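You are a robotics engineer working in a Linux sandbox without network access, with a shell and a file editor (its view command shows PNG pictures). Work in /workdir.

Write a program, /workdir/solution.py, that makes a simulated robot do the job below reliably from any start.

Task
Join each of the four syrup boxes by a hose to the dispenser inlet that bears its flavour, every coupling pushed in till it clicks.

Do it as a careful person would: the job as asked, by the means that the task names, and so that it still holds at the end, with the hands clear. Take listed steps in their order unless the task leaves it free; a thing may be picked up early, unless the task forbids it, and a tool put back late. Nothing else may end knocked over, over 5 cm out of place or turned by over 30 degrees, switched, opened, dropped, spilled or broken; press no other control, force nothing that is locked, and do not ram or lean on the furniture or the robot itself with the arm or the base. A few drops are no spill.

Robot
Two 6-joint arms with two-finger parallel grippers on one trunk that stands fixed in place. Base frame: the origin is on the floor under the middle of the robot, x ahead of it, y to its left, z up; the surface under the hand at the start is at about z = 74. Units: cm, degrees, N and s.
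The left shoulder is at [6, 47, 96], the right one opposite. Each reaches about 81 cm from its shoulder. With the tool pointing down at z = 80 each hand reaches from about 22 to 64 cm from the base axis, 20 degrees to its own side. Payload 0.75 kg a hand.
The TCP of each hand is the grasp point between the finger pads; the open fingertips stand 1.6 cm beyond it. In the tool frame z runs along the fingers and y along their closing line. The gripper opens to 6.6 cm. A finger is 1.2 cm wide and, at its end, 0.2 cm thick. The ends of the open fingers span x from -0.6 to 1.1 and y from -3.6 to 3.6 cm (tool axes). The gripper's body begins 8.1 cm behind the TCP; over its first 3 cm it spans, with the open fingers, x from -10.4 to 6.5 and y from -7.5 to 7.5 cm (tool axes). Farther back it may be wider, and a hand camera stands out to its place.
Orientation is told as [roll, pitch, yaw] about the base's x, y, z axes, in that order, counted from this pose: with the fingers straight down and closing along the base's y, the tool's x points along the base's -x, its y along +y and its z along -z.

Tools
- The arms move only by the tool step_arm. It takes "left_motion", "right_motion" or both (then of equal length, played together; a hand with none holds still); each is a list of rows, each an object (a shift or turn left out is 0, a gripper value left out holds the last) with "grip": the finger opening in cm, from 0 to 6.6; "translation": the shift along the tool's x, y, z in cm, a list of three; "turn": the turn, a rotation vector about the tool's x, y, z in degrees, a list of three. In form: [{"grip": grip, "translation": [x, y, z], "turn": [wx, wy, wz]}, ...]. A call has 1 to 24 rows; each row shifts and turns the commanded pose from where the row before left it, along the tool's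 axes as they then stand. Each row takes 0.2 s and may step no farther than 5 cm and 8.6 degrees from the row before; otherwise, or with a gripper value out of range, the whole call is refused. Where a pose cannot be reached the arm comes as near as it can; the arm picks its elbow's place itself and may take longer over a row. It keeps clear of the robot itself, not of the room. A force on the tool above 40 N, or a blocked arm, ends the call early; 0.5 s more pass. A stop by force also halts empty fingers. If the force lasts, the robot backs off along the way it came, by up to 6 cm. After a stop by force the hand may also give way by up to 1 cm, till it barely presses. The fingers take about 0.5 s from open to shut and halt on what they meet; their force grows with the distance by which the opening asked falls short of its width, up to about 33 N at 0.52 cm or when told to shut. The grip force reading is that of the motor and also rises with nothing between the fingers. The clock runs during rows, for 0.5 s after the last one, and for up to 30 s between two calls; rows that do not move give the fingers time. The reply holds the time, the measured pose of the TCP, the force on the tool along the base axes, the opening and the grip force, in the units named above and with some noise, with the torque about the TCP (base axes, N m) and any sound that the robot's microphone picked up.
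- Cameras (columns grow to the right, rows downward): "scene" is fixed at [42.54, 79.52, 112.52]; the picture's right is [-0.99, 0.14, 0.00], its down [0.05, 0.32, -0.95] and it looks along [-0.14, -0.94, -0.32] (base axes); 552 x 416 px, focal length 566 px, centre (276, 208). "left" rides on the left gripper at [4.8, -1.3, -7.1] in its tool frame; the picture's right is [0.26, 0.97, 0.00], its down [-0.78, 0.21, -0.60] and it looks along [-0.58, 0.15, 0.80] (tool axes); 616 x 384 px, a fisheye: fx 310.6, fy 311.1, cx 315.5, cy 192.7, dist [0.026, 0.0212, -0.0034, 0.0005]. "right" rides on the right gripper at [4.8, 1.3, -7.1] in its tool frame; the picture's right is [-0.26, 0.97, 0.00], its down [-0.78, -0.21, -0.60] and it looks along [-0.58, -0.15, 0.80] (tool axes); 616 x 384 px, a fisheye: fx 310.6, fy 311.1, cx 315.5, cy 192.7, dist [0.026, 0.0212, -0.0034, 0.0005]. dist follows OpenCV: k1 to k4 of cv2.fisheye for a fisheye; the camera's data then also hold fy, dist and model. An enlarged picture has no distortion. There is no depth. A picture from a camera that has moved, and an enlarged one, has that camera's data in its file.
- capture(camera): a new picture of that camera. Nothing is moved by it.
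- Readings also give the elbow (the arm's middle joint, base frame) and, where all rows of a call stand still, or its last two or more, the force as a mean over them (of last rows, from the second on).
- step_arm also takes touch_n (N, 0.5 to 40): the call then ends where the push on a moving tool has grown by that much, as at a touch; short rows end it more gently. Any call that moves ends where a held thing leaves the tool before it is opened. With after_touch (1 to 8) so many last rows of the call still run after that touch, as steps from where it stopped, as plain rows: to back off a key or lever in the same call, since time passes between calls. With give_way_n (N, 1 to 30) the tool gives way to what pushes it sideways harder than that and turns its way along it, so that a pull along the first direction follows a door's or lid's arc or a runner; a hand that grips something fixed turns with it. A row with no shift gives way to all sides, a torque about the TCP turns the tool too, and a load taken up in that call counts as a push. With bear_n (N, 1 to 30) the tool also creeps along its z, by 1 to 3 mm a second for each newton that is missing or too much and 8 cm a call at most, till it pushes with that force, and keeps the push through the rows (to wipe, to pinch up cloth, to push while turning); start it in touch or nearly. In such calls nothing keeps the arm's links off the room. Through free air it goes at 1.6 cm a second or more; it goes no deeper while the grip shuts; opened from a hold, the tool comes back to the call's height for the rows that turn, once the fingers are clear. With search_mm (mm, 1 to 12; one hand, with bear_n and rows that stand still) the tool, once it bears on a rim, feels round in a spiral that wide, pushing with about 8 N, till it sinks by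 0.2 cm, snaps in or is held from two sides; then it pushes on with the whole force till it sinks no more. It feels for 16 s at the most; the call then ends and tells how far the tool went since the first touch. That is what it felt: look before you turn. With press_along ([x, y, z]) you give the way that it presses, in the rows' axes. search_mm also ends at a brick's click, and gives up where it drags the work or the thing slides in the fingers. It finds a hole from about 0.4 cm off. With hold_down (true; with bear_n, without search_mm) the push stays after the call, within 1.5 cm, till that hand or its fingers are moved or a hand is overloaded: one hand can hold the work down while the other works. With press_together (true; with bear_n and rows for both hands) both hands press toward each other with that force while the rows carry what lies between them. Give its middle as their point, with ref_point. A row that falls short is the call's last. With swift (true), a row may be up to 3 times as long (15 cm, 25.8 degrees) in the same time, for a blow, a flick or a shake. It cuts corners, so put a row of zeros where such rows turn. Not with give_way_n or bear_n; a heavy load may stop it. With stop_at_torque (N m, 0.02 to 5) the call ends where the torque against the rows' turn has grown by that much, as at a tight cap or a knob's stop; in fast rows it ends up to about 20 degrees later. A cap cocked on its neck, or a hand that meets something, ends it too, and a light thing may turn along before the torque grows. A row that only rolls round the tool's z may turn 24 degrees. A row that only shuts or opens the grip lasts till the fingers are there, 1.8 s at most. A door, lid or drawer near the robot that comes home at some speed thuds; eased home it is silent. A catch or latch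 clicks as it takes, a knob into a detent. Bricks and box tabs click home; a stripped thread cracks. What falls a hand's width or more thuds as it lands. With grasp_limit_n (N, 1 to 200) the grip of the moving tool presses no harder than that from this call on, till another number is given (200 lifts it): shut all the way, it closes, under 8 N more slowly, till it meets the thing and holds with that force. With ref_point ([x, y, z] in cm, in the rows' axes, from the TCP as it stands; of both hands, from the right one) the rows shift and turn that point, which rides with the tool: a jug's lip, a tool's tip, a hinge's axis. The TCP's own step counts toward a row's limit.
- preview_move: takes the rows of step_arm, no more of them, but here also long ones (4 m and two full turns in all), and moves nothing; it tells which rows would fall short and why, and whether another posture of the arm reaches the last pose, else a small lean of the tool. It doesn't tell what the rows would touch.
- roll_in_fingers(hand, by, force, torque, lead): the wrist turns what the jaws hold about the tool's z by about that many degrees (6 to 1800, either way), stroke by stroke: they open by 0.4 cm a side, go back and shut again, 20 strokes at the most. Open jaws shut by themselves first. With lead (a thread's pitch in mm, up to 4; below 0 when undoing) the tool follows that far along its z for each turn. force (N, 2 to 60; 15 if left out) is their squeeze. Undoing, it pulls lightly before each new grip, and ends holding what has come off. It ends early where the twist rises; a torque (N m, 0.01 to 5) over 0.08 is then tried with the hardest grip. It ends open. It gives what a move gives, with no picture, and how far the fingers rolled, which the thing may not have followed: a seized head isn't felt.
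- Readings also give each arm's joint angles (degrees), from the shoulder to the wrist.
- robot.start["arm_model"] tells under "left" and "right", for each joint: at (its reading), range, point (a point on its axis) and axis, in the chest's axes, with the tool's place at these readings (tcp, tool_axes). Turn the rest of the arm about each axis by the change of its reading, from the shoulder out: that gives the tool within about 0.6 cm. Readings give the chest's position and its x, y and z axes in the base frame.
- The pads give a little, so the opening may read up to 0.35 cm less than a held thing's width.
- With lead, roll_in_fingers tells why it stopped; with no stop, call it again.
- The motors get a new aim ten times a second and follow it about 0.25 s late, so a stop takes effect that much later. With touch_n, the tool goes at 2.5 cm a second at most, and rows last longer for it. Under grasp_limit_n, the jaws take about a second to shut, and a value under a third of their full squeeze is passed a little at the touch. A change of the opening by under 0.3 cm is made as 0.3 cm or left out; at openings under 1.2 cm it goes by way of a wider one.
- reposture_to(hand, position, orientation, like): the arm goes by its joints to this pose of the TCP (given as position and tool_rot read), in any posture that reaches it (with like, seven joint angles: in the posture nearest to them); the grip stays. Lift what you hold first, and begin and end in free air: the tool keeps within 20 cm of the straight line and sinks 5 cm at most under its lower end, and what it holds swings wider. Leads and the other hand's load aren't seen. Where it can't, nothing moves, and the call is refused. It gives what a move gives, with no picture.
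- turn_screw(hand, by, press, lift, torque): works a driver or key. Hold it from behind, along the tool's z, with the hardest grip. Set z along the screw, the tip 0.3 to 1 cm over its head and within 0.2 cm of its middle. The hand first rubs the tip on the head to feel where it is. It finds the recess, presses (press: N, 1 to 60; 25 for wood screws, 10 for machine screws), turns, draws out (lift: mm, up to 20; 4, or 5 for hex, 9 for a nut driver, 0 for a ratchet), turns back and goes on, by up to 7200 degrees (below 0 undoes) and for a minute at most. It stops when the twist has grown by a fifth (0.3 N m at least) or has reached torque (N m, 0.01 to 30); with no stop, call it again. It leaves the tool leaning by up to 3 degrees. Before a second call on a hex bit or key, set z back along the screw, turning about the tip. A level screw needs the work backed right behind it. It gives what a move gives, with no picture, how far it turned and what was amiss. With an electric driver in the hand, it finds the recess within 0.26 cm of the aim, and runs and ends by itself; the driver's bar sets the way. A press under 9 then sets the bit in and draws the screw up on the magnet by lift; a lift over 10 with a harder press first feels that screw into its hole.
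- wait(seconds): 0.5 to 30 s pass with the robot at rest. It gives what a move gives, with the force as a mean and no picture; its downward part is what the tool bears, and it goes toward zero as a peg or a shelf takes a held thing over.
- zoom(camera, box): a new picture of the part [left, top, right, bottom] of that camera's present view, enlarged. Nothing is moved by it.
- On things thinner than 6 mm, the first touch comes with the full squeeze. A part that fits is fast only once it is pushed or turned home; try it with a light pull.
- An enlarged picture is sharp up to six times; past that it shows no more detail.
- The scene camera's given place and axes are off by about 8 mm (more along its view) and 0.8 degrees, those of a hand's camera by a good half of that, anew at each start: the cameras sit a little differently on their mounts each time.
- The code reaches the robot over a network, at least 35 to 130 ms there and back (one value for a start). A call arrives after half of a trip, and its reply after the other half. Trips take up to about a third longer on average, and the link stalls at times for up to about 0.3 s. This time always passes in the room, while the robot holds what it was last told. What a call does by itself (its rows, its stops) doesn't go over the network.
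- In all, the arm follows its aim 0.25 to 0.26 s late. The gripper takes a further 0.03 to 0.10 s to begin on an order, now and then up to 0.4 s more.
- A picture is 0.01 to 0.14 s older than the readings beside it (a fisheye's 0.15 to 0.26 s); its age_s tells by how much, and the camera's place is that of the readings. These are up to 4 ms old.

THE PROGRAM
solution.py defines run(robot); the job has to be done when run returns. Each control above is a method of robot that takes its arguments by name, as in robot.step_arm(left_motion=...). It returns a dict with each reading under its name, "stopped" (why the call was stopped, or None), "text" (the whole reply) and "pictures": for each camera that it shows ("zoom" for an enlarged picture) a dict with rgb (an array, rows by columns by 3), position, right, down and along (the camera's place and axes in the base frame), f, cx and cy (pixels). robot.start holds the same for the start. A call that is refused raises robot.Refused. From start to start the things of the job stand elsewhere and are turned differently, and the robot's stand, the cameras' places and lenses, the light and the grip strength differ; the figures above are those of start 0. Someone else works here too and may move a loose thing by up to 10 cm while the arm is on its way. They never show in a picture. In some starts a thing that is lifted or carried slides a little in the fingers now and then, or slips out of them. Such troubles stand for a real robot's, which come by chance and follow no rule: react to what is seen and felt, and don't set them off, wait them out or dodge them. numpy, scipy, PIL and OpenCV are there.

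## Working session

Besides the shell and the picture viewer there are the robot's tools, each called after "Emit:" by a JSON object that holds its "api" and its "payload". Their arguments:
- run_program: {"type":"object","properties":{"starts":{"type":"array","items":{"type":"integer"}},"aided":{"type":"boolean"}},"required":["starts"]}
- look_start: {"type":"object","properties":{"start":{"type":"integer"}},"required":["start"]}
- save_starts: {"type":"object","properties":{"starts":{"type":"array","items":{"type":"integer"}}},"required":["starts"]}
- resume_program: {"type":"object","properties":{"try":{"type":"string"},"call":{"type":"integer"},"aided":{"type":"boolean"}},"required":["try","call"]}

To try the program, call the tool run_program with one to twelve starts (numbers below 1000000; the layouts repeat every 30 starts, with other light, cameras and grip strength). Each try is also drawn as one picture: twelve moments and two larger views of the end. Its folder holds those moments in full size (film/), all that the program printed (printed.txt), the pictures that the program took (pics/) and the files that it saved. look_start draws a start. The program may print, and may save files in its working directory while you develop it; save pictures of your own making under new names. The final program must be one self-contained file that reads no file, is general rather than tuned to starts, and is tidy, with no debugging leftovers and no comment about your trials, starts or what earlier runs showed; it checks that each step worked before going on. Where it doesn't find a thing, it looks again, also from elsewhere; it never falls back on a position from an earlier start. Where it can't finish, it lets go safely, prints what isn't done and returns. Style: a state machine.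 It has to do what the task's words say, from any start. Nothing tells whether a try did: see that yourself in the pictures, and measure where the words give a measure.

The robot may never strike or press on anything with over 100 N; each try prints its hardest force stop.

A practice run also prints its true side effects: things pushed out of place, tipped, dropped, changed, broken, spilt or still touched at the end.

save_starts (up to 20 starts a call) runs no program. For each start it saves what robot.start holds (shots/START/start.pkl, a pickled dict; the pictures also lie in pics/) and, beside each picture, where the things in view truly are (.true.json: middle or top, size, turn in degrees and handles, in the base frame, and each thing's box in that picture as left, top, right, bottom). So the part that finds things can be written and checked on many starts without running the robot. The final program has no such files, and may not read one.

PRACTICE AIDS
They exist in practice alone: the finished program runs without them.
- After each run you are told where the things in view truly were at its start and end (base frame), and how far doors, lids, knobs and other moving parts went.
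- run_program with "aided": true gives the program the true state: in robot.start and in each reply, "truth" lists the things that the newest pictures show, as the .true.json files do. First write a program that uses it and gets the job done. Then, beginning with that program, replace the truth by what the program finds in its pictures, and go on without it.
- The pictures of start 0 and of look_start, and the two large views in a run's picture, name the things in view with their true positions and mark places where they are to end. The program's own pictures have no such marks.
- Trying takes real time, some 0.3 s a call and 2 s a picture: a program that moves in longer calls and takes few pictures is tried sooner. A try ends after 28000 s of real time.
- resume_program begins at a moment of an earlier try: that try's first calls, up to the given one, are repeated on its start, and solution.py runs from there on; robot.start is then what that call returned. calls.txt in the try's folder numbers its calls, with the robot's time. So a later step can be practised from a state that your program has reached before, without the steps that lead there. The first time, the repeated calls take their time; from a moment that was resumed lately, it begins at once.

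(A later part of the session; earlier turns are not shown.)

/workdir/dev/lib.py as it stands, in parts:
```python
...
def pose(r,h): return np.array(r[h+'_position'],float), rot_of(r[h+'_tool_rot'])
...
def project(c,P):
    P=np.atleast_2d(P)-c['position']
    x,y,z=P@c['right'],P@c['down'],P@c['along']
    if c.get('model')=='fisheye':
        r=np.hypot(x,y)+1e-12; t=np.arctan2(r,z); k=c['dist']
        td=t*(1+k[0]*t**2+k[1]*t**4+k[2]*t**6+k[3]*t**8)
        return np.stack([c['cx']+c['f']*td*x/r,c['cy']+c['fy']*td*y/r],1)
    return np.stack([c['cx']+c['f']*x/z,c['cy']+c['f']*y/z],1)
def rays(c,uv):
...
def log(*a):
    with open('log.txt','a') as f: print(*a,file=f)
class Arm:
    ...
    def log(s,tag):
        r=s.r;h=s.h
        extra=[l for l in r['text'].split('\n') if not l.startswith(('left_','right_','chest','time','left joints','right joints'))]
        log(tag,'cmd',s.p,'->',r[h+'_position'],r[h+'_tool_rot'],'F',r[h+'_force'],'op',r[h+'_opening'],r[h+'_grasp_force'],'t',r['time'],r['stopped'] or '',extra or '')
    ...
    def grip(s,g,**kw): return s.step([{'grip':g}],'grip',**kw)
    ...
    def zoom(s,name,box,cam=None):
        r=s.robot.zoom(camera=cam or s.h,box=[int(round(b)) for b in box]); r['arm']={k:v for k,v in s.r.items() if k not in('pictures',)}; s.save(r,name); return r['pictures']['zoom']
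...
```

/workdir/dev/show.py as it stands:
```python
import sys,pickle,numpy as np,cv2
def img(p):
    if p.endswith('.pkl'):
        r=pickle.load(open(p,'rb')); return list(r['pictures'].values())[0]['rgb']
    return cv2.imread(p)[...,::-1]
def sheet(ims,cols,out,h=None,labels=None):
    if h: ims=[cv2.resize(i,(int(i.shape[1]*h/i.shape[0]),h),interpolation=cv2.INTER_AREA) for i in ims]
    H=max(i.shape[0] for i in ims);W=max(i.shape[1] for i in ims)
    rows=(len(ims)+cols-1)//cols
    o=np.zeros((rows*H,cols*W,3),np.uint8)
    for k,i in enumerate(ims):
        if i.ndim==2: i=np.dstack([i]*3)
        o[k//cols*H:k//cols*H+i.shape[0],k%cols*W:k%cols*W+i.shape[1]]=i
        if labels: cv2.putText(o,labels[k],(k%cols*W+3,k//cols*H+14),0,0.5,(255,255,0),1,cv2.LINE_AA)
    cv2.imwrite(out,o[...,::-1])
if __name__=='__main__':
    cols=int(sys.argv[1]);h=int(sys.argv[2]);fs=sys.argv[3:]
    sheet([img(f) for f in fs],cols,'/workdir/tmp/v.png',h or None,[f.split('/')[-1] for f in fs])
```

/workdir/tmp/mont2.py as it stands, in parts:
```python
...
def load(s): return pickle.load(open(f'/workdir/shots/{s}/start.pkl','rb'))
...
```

Emit:
{"api": "run_program", "payload": {"starts": [0]}}

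```text
start 0: the program ran to its end; ended at 15 s after 17 calls; force stops 0; side effects: sl hose2 b is still touched; picture: runs/007_start0/film.png
truly, at the start (base frame, cm): syrup hose middle [36.1, 21.2, 74.5]; hose coupling middle [31.9, 5.6, 74.9], turned 175.0 degrees; hose coupling middle [38.3, 5.2, 74.9], turned 173.0 degrees; syrup hose middle [46.3, 24.6, 74.5]; hose coupling middle [43.7, 8.7, 74.9], turned -179.0 degrees; hose coupling middle [50.1, 8.9, 74.9], turned 179.0 degrees; syrup hose middle [41.1, -32.2, 74.5]; hose coupling middle [33.7, -17.9, 74.9], turned -165.0 degrees; hose coupling middle [39.8, -16.1, 74.9], turned -166.0 degrees; syrup hose middle [50.7, -34.6, 74.5]; hose coupling middle [45.0, -19.5, 74.9], turned -171.0 degrees; hose coupling middle [51.3, -18.4, 74.9], turned -173.0 degrees; drip mat middle [45.8, -4.6, 74.2], turned -91.0 degrees; mint syrup box middle [66.0, -24.5, 79.7], turned -89.0 degrees; grape syrup box middle [67.9, 15.0, 79.7], turned -90.0 degrees; peach syrup box middle [67.0, -40.4, 79.7], turned -98.0 degrees
truly, at the end (base frame, cm): syrup hose middle [36.1, 21.2, 74.5]; hose coupling middle [31.9, 5.6, 74.9], turned 175.0 degrees; hose coupling middle [38.3, 5.2, 74.9], turned 177.0 degrees; syrup hose middle [43.4, 25.0, 75.2]; hose coupling middle [43.8, 9.0, 74.9], turned 5.0 degrees; hose coupling middle [52.4, 15.7, 77.9], turned -23.0 degrees; syrup hose middle [41.1, -32.2, 74.5]; hose coupling middle [33.7, -17.9, 74.9], turned -165.0 degrees; hose coupling middle [39.8, -16.1, 74.9], turned -166.0 degrees; syrup hose middle [50.7, -34.6, 74.5]; hose coupling middle [45.0, -19.5, 74.9], turned -171.0 degrees; hose coupling middle [51.3, -18.4, 74.9], turned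 -173.0 degrees; grape syrup box middle [67.9, 15.0, 79.7], turned -90.0 degrees; lemon syrup box middle [66.7, 28.4, 79.7], turned -93.0 degrees; drip mat middle [45.8, -4.6, 74.2], turned -91.0 degrees; syrup dispenser middle [67.9, -5.0, 89.0], turned -90.0 degrees
```

```bash
cd /workdir/runs/007_start0; cat log.txt; python3 ../../dev/show.py 3 500 a1.pkl a2.pkl a4.pkl a5.pkl a6.pkl a7.pkl a8.pkl a9.pkl
```

```text
go cmd [49.8  9.5 88. ] -> [49.45, 9.43, 88.15] [-0.3, -19.9, -89.8] F [-10.0, 6.1, -0.8] op 3.49 0.0 t 3.4  
go cmd [49.8  9.3 78.5] -> [49.99, 8.96, 79.09] [0.4, -20.6, -90.0] F [2.0, -1.2, 1.9] op 3.49 0.0 t 4.9  
go cmd [49.84  9.09 75.68] -> [49.84, 9.09, 75.68] [0.0, -20.2, -90.1] F [-2.7, 1.7, 0.8] op 3.52 0.7 t 7.4 stopped in row 5 (left hand): the force on the tool changed by as much as was asked; the commanded pose now lies on the row's line, as far along as the tool got ["stopped in row 5 (left hand): the force on the tool changed by as much as was asked; the commanded pose now lies on the row's line, as far along as the tool got"]
grip cmd [49.84  9.09 75.68] -> [49.76, 9.17, 75.68] [-0.2, -19.9, -90.3] F [0.2, -0.2, 0.7] op 1.66 33.4 t 8.4  
go cmd [49.84  9.09 80.68] -> [49.54, 9.34, 79.8] [-0.8, -19.6, -89.9] F [8.0, -5.0, -4.1] op 1.66 32.9 t 9.7  
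go cmd [48. 15. 80.] -> [47.94, 15.56, 79.48] [0.9, -19.3, -0.1] F [1.3, -0.3, -2.0] op 1.65 32.9 t 13.2  
go cmd [52.  15.  78.7] -> [51.75, 15.11, 79.01] [0.2, -19.9, 0.0] F [-7.2, 6.3, 0.9] op 1.65 32.9 t 14.5  
```

View /workdir/tmp/v.png

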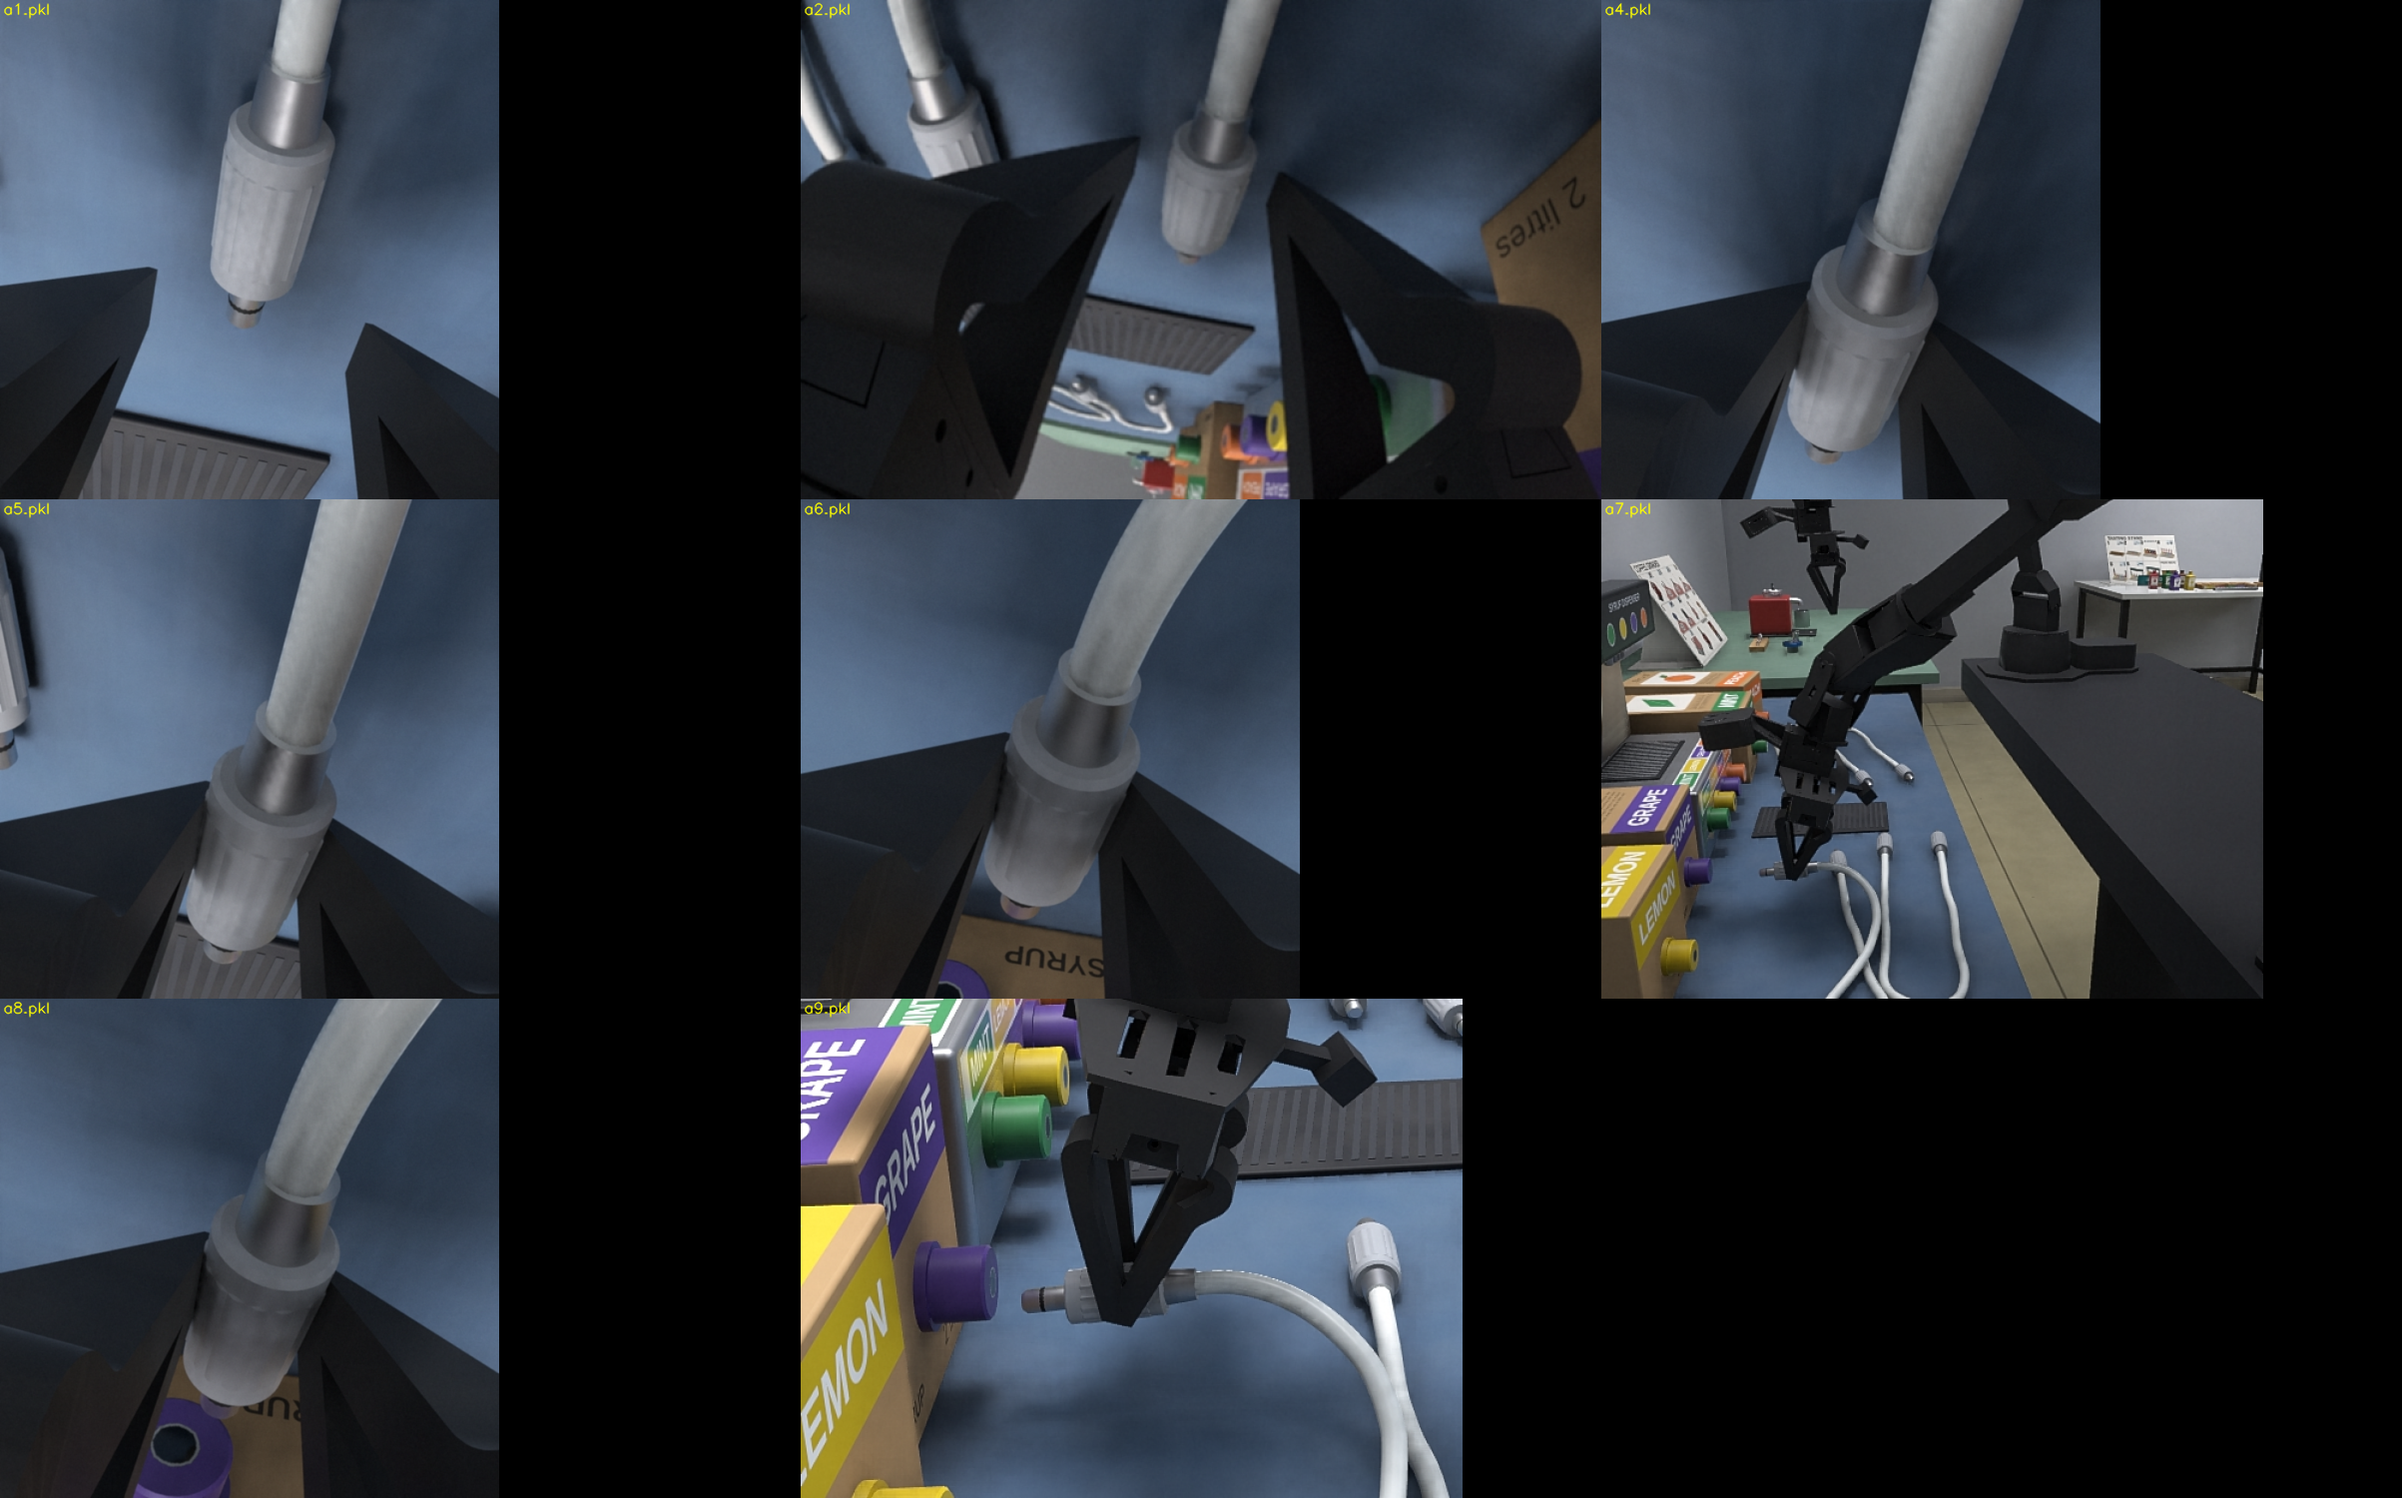

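```bash
cd /workdir; cat > dev/geo1.py <<'E'
from lib import *
from show import sheet
ims=[]
for f,box in (('005_start0/a1',(130,210,490,390)),('005_start0/b2',(40,110,360,440))):
    r=pickle.load(open(f'/workdir/runs/{f}.pkl','rb')); c=r['pictures']['zoom']; print({k:v for k,v in c.items() if k!='rgb'})
    im=c['rgb'][box[1]:box[3],box[0]:box[2]]
    k=3 if 'a1' in f else 2
    im=cv2.resize(im,None,fx=k,fy=k,interpolation=cv2.INTER_CUBIC)
    ims.append(im)
sheet(ims,2,'/workdir/tmp/v.png')
# box face corners in b1 (hand-read), PnP
r=pickle.load(open('/workdir/runs/005_start0/b1.pkl','rb')); c=r['pictures']['zoom']; print({k:v for k,v in c.items() if k!='rgb'})
E
cd dev; python3 geo1.py
```

```text
{'position': array([39.91,  7.38, 90.33]), 'right': array([-0.25,  0.97,  0.07]), 'down': array([0.9 , 0.21, 0.38]), 'along': array([ 0.35,  0.16, -0.92]), 'f': 863.9, 'cx': 355.7, 'cy': 442.1, 'age_s': 0.205}
{'position': array([39.31, 13.7 , 84.79]), 'right': array([-0.21,  0.96, -0.16]), 'down': array([0.29, 0.22, 0.93]), 'along': array([ 0.93,  0.15, -0.32]), 'f': 1689.7, 'cx': 436.2, 'cy': 374.6, 'age_s': 0.214}
{'position': array([39.31, 13.7 , 84.79]), 'right': array([-0.21,  0.96, -0.16]), 'down': array([0.29, 0.22, 0.93]), 'along': array([ 0.93,  0.15, -0.32]), 'f': 590.7, 'cx': 321.6, 'cy': 339.5, 'age_s': 0.187}
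```

View /workdir/tmp/v.png

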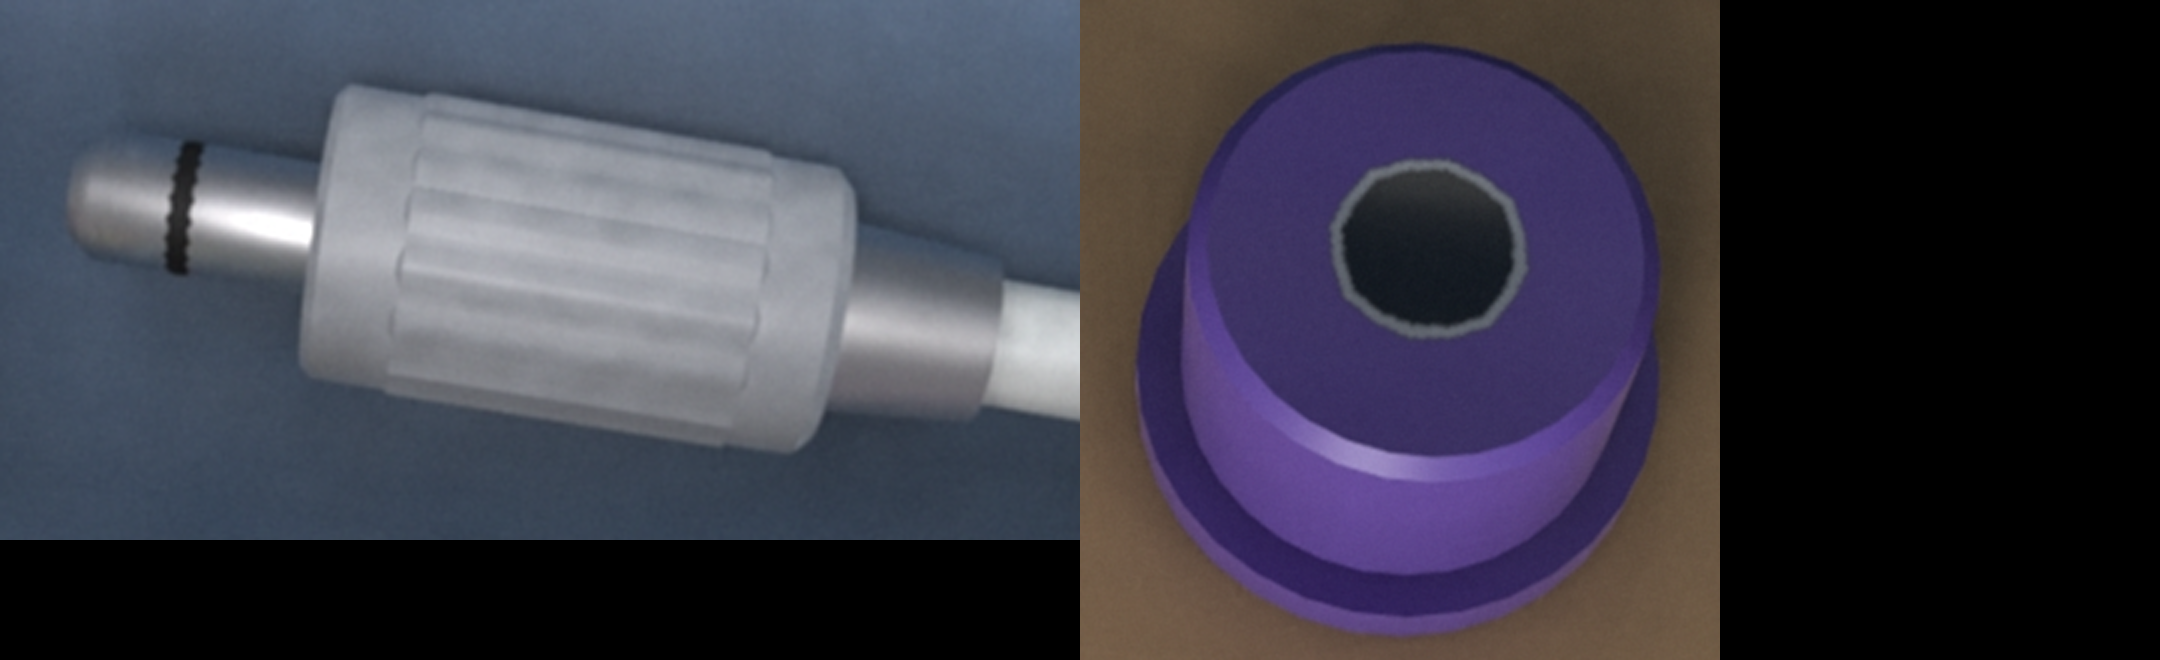

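```bash
cd /workdir; cat > dev/fit0.py <<'E'
from lib import *
from scipy.optimize import least_squares
def unit(v): return v/np.linalg.norm(v,axis=-1,keepdims=True)
def across(a):
    u=unit(np.cross(a,[0,0,1.])); return u,np.cross(u,a)
def contour(profile,rings,sides,o,a,eye,n_ring=48,n_side=6):
    """samples as (kind, index, param)"""
    u,v=across(a); E=np.array([(eye-o)@a,(eye-o)@u,(eye-o)@v]); d=np.hypot(E[1],E[2]); fe=np.arctan2(E[2],E[1])
    S=[]
    for s,r in rings:
        f=fe+(np.arange(n_ring)+.5)*2*np.pi/n_ring
        S.append(np.c_[np.full(n_ring,s),r*np.cos(f),r*np.sin(f),0*f,-np.sin(f),np.cos(f)])
    for (s0,r0),(s1,r1) in sides:
        t=(np.arange(n_side)+.5)/n_side; s=s0+t*(s1-s0); r=r0+t*(r1-r0); k=(r1-r0)/(s1-s0)
        for sg in(1,-1):
            f=fe+sg*np.arccos(np.clip((r+k*(E[0]-s))/d,-1,1))
            S.append(np.c_[s,r*np.cos(f),r*np.sin(f),1+0*f,k*np.cos(f),k*np.sin(f)])
    S=np.vstack(S); P=S[:,:3]
    Q=P[:,None]+unit(E-P)[:,None]*np.r_[0.03,0.06,np.arange(0.1,6,0.06)][None,:,None]
    pr=np.array(profile)
    vis=~(np.hypot(Q[...,1],Q[...,2])<np.interp(Q[...,0],pr[:,0]+1e-6*np.arange(len(pr)),pr[:,1],left=0,right=0)-0.004).any(1)
    B=np.array([a,u,v])
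    return o+P@B,S[:,3:]@B,vis
def edges(img,c,P,T,reach):
    uv=project(c,P); t=unit(project(c,P+0.01*T)-uv); n=np.c_[-t[:,1],t[:,0]]
    k=np.arange(-reach-2,reach+2.1,0.5); acc=0
    for w in(-2,0,2):
        q=(uv+w*t)[:,None]+n[:,None]*k[None,:,None]
        acc=acc+cv2.remap(img,(q[...,0]-.5).astype('f4'),(q[...,1]-.5).astype('f4'),cv2.INTER_LINEAR,borderMode=cv2.BORDER_REPLICATE)/3
    g=np.linalg.norm(acc[:,4:]-acc[:,:-4],axis=2); k=k[2:-2]
    pk=(g[:,1:-1]>=g[:,2:])&(g[:,1:-1]>g[:,:-2])
    sc=np.where(pk,np.minimum(g[:,1:-1],0.3)*np.exp(-(k[1:-1]/reach)**2),0)
    j=sc.argmax(1)+1; i=np.arange(len(j))
    off=k[j]+0.25*(g[i,j+1]-g[i,j-1])/np.maximum(2*g[i,j]-g[i,j+1]-g[i,j-1],1e-6)
    return uv+n*off[:,None],n,np.where(sc.max(1)>0,g[i,j],0)
def prep(c): return np.log(cv2.GaussianBlur(c['rgb'].astype('f4'),(0,0),0.8)+15)
def turned(a,x):
    u,v=across(a); return unit(a+x[0]*u+x[1]*v)
def multi_fit(views,model,g0,free,reaches=(12,8,5,3,3,2,2)):
    g=np.array(g0,float); poses=[(np.array(o,float),unit(np.array(a,float))) for c,o,a in views]; imgs=[prep(c) for c,_,_ in views]
    for it,reach in enumerate(reaches):
        fr=free if it>=2 else []
        obs=[]
        for (c,_,_),(o,a),im in zip(views,poses,imgs):
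            P,T,vis=contour(*model(g),o,a,c['position']); e,n,w=edges(im,c,P,T,reach); ok=vis&(w>0.06)&(e>3).all(1)&(e<612).all(1); obs.append((e,n,ok))
        def res(x):
            gg=g.copy(); gg[fr]+=x[:len(fr)]; out=[x[:len(fr)]*3]
            for k,((c,_,_),(o,a),(e,n,ok)) in enumerate(zip(views,poses,obs)):
                y=x[len(fr)+5*k:][:5]; P,T,_=contour(*model(gg),o+y[:3],turned(a,y[3:]),c['position'])
                out.append(((project(c,P)-e)*n).sum(1)[ok])
            return np.concatenate(out)
        r=least_squares(res,np.zeros(len(fr)+5*len(views)),loss='cauchy',f_scale=max(reach/4,0.6),max_nfev=6,diff_step=None)
        g[fr]+=r.x[:len(fr)]
        poses=[(o+r.x[len(fr)+5*k:][:3],turned(a,r.x[len(fr)+5*k+3:][:2])) for k,(o,a) in enumerate(poses)]
    print('med',np.median(np.abs(r.fun)))
    return g,poses
def overlay(c,model,g,o,a,k=2,pad=25):
    P,T,vis=contour(*model(g),o,a,c['position']); uv=project(c,P[vis])
    im=cv2.resize((255*(c['rgb']/255.)**0.7).astype('u1'),None,fx=k,fy=k,interpolation=cv2.INTER_CUBIC)
    for p in uv: cv2.circle(im,(int(p[0]*k*16-8),int(p[1]*k*16-8)),18,(255,0,0),-1,cv2.LINE_AA,4)
    lo=np.maximum((uv.min(0)-pad)*k,0).astype(int); hi=((uv.max(0)+pad)*k).astype(int)
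    return im[lo[1]:hi[1],lo[0]:hi[0]]
def ld(f): return list(pickle.load(open(f'/workdir/runs/{f}.pkl','rb'))['pictures'].values())[0]
def from_px(c,p1,s1,p2,s2,a):
    """axis through two image points at axial coords s1,s2, direction guess a"""
    r1,r2=rays(c,[p1,p2]); a=unit(np.array(a,float)); n=unit(np.cross(r1,r2)); a=unit(a-n*(a@n))
    d=np.linalg.lstsq(np.c_[-r1,r2],a*(s2-s1),rcond=None)[0]
    return c['position']+d[0]*r1-a*s1,a
E
cat > dev/geo2.py <<'E'
from fit0 import *
from show import sheet
# socket: s=0 at the face, growing into the box
def sock(g):
    R,ch,L,Lf,Rf,rh,ri=g
    prof=[(0,R-ch),(ch,R),(Lf,R),(Lf,Rf),(L,Rf)]
    return prof,[(0,rh),(0,R-ch),(ch,R),(Lf,R),(Lf,Rf),(L,Rf)],[((ch,R),(Lf,R))]
V=[]
c=ld('005_start0/b2'); V.append((c,*from_px(c,(214,234),0,(199,297),2.0,(1,0,0))))
c=ld('005_start0/d2'); V.append((c,*from_px(c,(236,280),0,(229,294),2.0,(1,0,0.11))))
c=dict(ld('004_start0/pics/x') if 0 else {}); import json
j=json.load(open('/workdir/runs/004_start0/pics/007_zoom.json')); c={k:np.array(v) if isinstance(v,list) else v for k,v in j.items()}; c['rgb']=cv2.imread('/workdir/runs/004_start0/pics/007_zoom.png')[...,::-1].copy()
V.append((c,*from_px(c,(188,275),0,(175,331),2.0,(1,0,0))))
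c=ld('005_start0/c2'); 
c=ld('005_start0/c1'); V.append((c,*from_px(c,(325,304),0,(319,345),2.0,(1,0,0))))
# scale the starts by the face's size
for k,(px) in enumerate((238,172,146,56)):
    c,o,a=V[k]; d=c['f']*2.5/px; r=unit(o-c['position']); V[k]=(c,c['position']+r*d/(r@c['along']),a)
g,poses=multi_fit(V,sock,[1.25,0.1,2.2,1.9,1.5,0.5,0.45],[1,2,3,4,5],(16,12,8,8,5,3,3,2,2))
np.set_printoptions(precision=3); print(g); 
for p in poses: print(p)
sheet([overlay(c,sock,g,*p,k=k) for (c,_,_),p,k in zip(V,poses,(1.5,2,2,4))],4,'/workdir/tmp/v.png')
E
cd dev; time python3 geo2.py
```

```text
med 0.26488304763633086
[1.25  0.105 2.217 1.794 1.487 0.518 0.45 ]
(array([56.027, 13.815, 78.027]), array([1.   , 0.006, 0.014]))
(array([55.855, -3.742, 78.362]), array([ 1.   , -0.001,  0.012]))
(array([56.417, 14.24 , 77.691]), array([1.   , 0.02 , 0.022]))
(array([56.306, 14.89 , 77.83 ]), array([0.998, 0.055, 0.02 ]))
real	0m7.668s
user	0m10.182s
sys	0m0.210s
```

View /workdir/tmp/v.png

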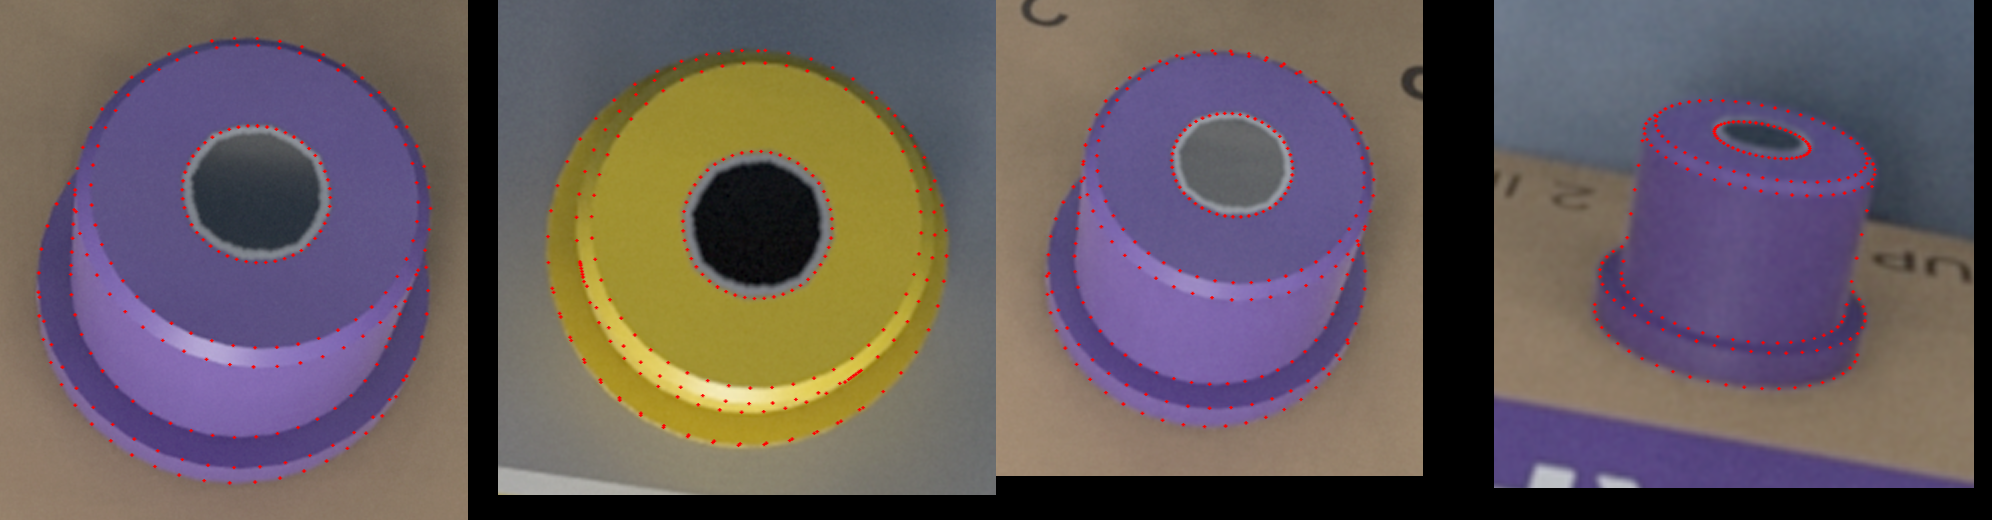

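```bash
cd /workdir; cat > dev/geo3.py <<'E'
from fit0 import *
from show import sheet
# coupling: s=0 at the tip, growing toward the hose
def coup(g):
    rs,so,s0,s1,s2,R,ch,rf,rt,st,Rr,a0,a1,rh=g
    prof=[(0,rt),(st,rs),(s0,rs),(s0,R-ch),(s0+ch,R),(a0,R),(a0,Rr),(a1,Rr),(a1,R),(s1-ch,R),(s1,R-ch),(s1,rf),(s2,rf),(s2,rh),(s2+1,rh)]
    rings=[(0,rt),(st,rs),(so-0.07,rs+.01),(so+0.07,rs+.01),(s0,R-ch),(s0+ch,R),(s1-ch,R),(s1,R-ch),(s1,rf),(s2,rf),(s2,rh)]
    sides=[((st,rs),(s0,rs)),((s0+ch,R),(a0,R)),((a0,Rr),(a1,Rr)),((a1,R),(s1-ch,R)),((s1,rf),(s2,rf))]
    return prof,rings,sides
V=[]
c=ld('005_start0/a1'); V.append((c,*from_px(c,(152.5,276),0,(459,326),5.7,(0,1,0))))
c=ld('005_start0/e4'); V.append((c,*from_px(c,(93,288),0,(128,70),4.7,(0,1,0))))
k=616/500
c=ld('007_start0/a1'); V.append((c,*from_px(c,(245*k,312*k),0.2,(284*k,130*k),4.7,(0,1,0))))
c=ld('007_start0/a4'); V.append((c,*from_px(c,(225*k,442*k),0.2,(275*k,292*k),4.7,(0,1,0))))
c=ld('007_start0/a5'); V.append((c,*from_px(c,(225*k,442*k),0.2,(275*k,292*k),4.7,(0,1,0))))
for k,(px) in enumerate((94,96,104*1.232,124*1.232,124*1.232)):
    c,o,a=V[k]; m=o+a*4.6; d=c['f']*1.72/px; r=unit(m-c['position']); V[k]=(c,c['position']+r*d/(r@c['along'])-a*4.6,a)
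    print(V[k][1],o)
g0=[0.39,0.7,1.5,4.7,5.7,0.86,0.08,0.53,0.22,0.25,0.9,2.05,4.15,0.4]
g,poses=multi_fit(V,coup,g0,[0,1,2,3,5,6,7,8,9,10,13],(10,8,6,5,4,3,3,2,2))
np.set_printoptions(precision=3); print(g); 
for p in poses: print(p)
sheet([overlay(c,coup,g,*p,k=k) for (c,_,_),p,k in zip(V,poses,(1.6,2,2,2,2))],5,'/workdir/tmp/v.png')
E
cd dev; time python3 geo3.py
```

```text
[43.48  5.6  74.99] [43.55  5.66 74.68]
[38.44  1.73 73.92] [38.57  1.26 72.39]
[49.76  5.95 74.4 ] [49.82  5.56 73.71]
[49.52  5.85 74.45] [49.66  4.99 73.5 ]
[49.18  6.04 78.57] [49.32  5.12 77.54]
med 0.423412960226632
[0.384 0.664 1.443 4.675 5.7   0.902 0.102 0.57  0.294 0.103 0.931 2.05  4.15  0.393]
(array([43.542,  5.66 , 74.405]), array([-0.061,  0.998, -0.028]))
(array([38.352,  2.271, 74.501]), array([0.025, 1.   , 0.006]))
(array([49.756,  5.988, 74.184]), array([-0.068,  0.997,  0.027]))
(array([49.551,  5.927, 74.21 ]), array([-0.012,  1.   ,  0.028]))
(array([49.154,  5.917, 78.526]), array([ 0.003,  0.999, -0.045]))
real	0m25.537s
user	0m29.070s
sys	0m0.160s
```

View /workdir/tmp/v.png

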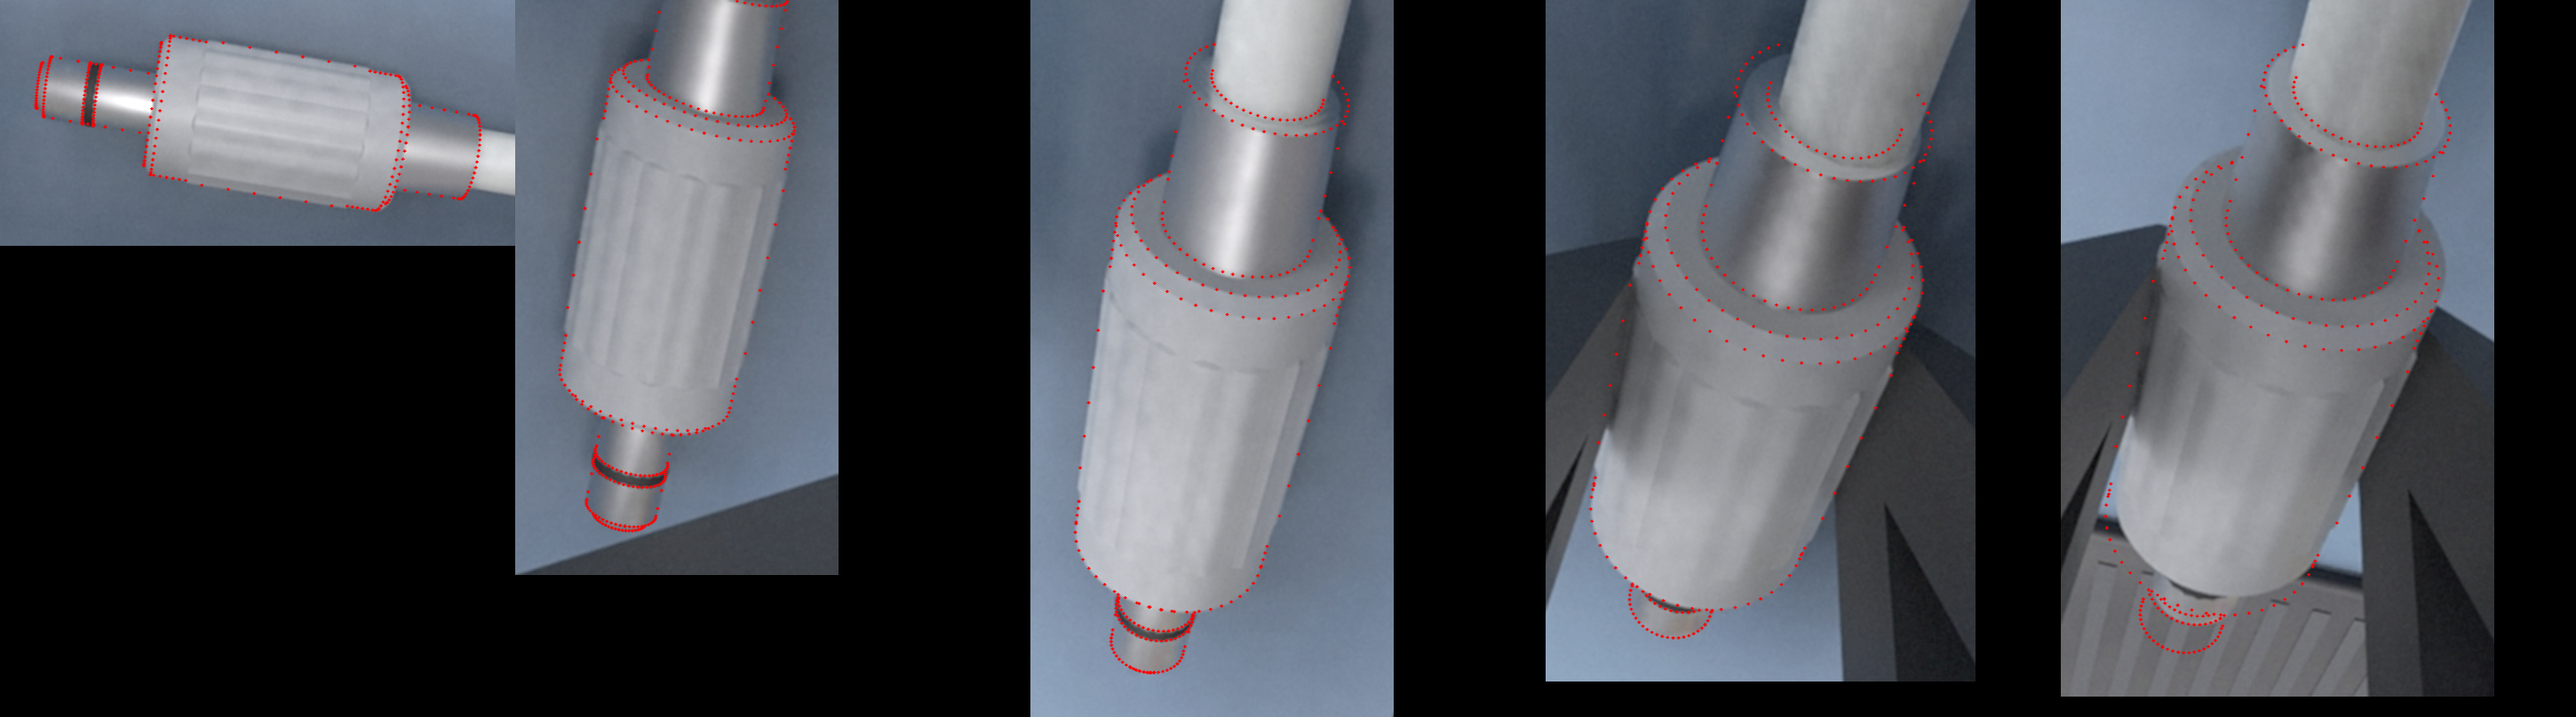

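```bash
cd /workdir; cat > dev/models0.py <<'E'
from fit0 import *
def sock(g):
    R,ch,L,Lf,Rf,rh=1.25,0.1,2.2,1.8,1.49,0.52
    prof=[(0,R-ch),(ch,R),(Lf,R),(Lf,Rf),(L,Rf)]
    return prof,[(0,rh),(0,R-ch),(ch,R),(Lf,R),(Lf,Rf),(L,Rf)],[((ch,R),(Lf,R))]
def coup(g):
    rs,so,s0,s1,s2,R,ch,rf,rt,st,Rr,a0,a1,rh=0.385,0.68,1.48,4.69,5.7,0.897,0.1,0.6,0.29,0.12,0.93,2.05,4.15,0.4
    prof=[(0,rt),(st,rs),(s0,rs),(s0,R-ch),(s0+ch,R),(s1-ch,R),(s1,R-ch),(s1,rf),(s2,0.53),(s2,rh),(s2+1,rh)]
    rings=[(st,rs),(s0+ch,R),(s1-ch,R),(s1,R-ch),(s2,0.53)]
    sides=[((s0+ch,R),(a0,R)),((a1,R),(s1-ch,R))]
    return prof,rings,sides
def fit(c,m,o,a,reaches=(8,6,4,3,2)):
    return multi_fit([(c,o,a)],m,[0.],[],reaches)[1][0]
E
cat > solution.py <<'E'
import sys; sys.path.insert(0,'/workdir/dev')
from models0 import *
from show import sheet
def run(robot):
    sys.stdout=open('junk.txt','w')
    L=Arm(robot,'left')
    L.go([49.8,9.5,88],[0,-20,-90],grip=3.5)
    L.go([49.8,9.3,78.5],[0,-20,-90],hold=1)
    L.go([49.8,9.3,73.5],touch_n=6,step=1)
    L.grip(0)
    BOX=[215,50,425,260]
    c=L.zoom('a4',BOX)
    o,a=fit(c,coup,[49.55,5.93,74.21],[-0.012,1,0.028]); ims=[overlay(c,coup,0,o,a,1)]
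    p,R=pose(L.r,'left'); ot,at=R.T@(o-p),R.T@a; log('in hand',ot,at)
    L.rel([0,0,5],hold=1)
    L.go([48,15,80],[0,-20,0],hold=1)
    L.go([50.5,14,79],hold=1)
    so,sa=np.array([56.4,14.24,77.7]),np.array([1,.02,.02])
    def look(name,first=False):
        nonlocal ot,at,so,sa
        c=L.zoom(name,BOX); p,R=pose(L.r,'left')
        o,a=fit(c,coup,p+R@ot,R@at); ot,at=R.T@(o-p),R.T@a
        so,sa=fit(c,sock,so,sa,(20,14,10,6,4,3,2) if first else (8,6,4,3,2))
        im=c['rgb'].copy()
        for m,q in((coup,(o,a)),(sock,(so,sa))):
            P,T,v=contour(*m(0),*q,c['position'])
            for u in project(c,P[v]): cv2.circle(im,(int(u[0]),int(u[1])),1,(255,0,0),-1)
        ims.append(im[150:,100:450])
        log(name,'in hand',ot,at,'socket',so,sa,'tip',o,-a,'rel',so-o)
        return o,-a,p,R
    o,a,p,R=look('b0',True); axis=sa.copy()
    rv=np.cross(a,axis); Rn=Rot.from_rotvec(rv).as_matrix()@R
    L.go(L.p+(so-1.2*axis-Rn@ot)-p,Rot.from_rotvec(rv).as_matrix()@L.R,hold=1)
    for k in range(3):
        o,a,p,R=look(f'b{k+1}')
        L.rel(so-(0.9-0.2*k)*axis-o,hold=1)
    look('b4')
    for k in range(12):
        r=L.rel(0.35*axis,hold=1)
        if k%3==2: look(f'c{k}')
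        if 'click' in r['text'] or r['stopped']: break
    look('d'); L.zoom('a9',[40,230,220,370],'scene')
    sheet(ims,5,'fits.png')
    L.grip(3); L.rel([-1,0,5]); L.zoom('a10',[40,230,220,370],'scene')
E
```

```text
(no output)
```

Emit:
{"api": "run_program", "payload": {"starts": [0]}}

```text
start 0: the program ran to its end; ended at 34 s after 34 calls; force stops 1, the hardest at 40 N; side effects: none; picture: runs/008_start0/film.png
truly, at the start (base frame, cm): syrup hose middle [36.1, 21.2, 74.5]; hose coupling middle [31.9, 5.6, 74.9], turned 175.0 degrees; hose coupling middle [38.3, 5.2, 74.9], turned 173.0 degrees; syrup hose middle [46.3, 24.6, 74.5]; hose coupling middle [43.7, 8.7, 74.9], turned -179.0 degrees; hose coupling middle [50.1, 8.9, 74.9], turned 179.0 degrees; syrup hose middle [41.1, -32.2, 74.5]; hose coupling middle [33.7, -17.9, 74.9], turned -165.0 degrees; hose coupling middle [39.8, -16.1, 74.9], turned -166.0 degrees; syrup hose middle [50.7, -34.6, 74.5]; hose coupling middle [45.0, -19.5, 74.9], turned -171.0 degrees; hose coupling middle [51.3, -18.4, 74.9], turned -173.0 degrees; drip mat middle [45.8, -4.6, 74.2], turned -91.0 degrees; mint syrup box middle [66.0, -24.5, 79.7], turned -89.0 degrees; grape syrup box middle [67.9, 15.0, 79.7], turned -90.0 degrees; peach syrup box middle [67.0, -40.4, 79.7], turned -98.0 degrees
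truly, at the end (base frame, cm): syrup hose middle [35.9, 21.2, 74.5]; hose coupling middle [31.9, 5.6, 74.9], turned -3.0 degrees; hose coupling middle [38.3, 5.2, 74.9], turned -3.0 degrees; syrup hose middle [43.9, 24.5, 75.1]; hose coupling middle [43.7, 9.0, 74.9], turned -174.0 degrees; hose coupling middle [54.4, 14.9, 78.1], turned -160.0 degrees; syrup hose middle [41.1, -32.2, 74.5]; hose coupling middle [33.7, -17.9, 74.9], turned -165.0 degrees; hose coupling middle [39.8, -16.1, 74.9], turned -166.0 degrees; syrup hose middle [50.7, -34.6, 74.5]; hose coupling middle [45.0, -19.5, 74.9], turned -171.0 degrees; hose coupling middle [51.3, -18.4, 74.9], turned -173.0 degrees; grape syrup box middle [68.0, 15.0, 79.7], turned -90.0 degrees; lemon syrup box middle [66.7, 28.4, 79.7], turned -93.0 degrees; drip mat middle [45.8, -4.6, 74.2], turned -91.0 degrees; syrup dispenser middle [67.9, -5.0, 89.0], turned -90.0 degrees
```

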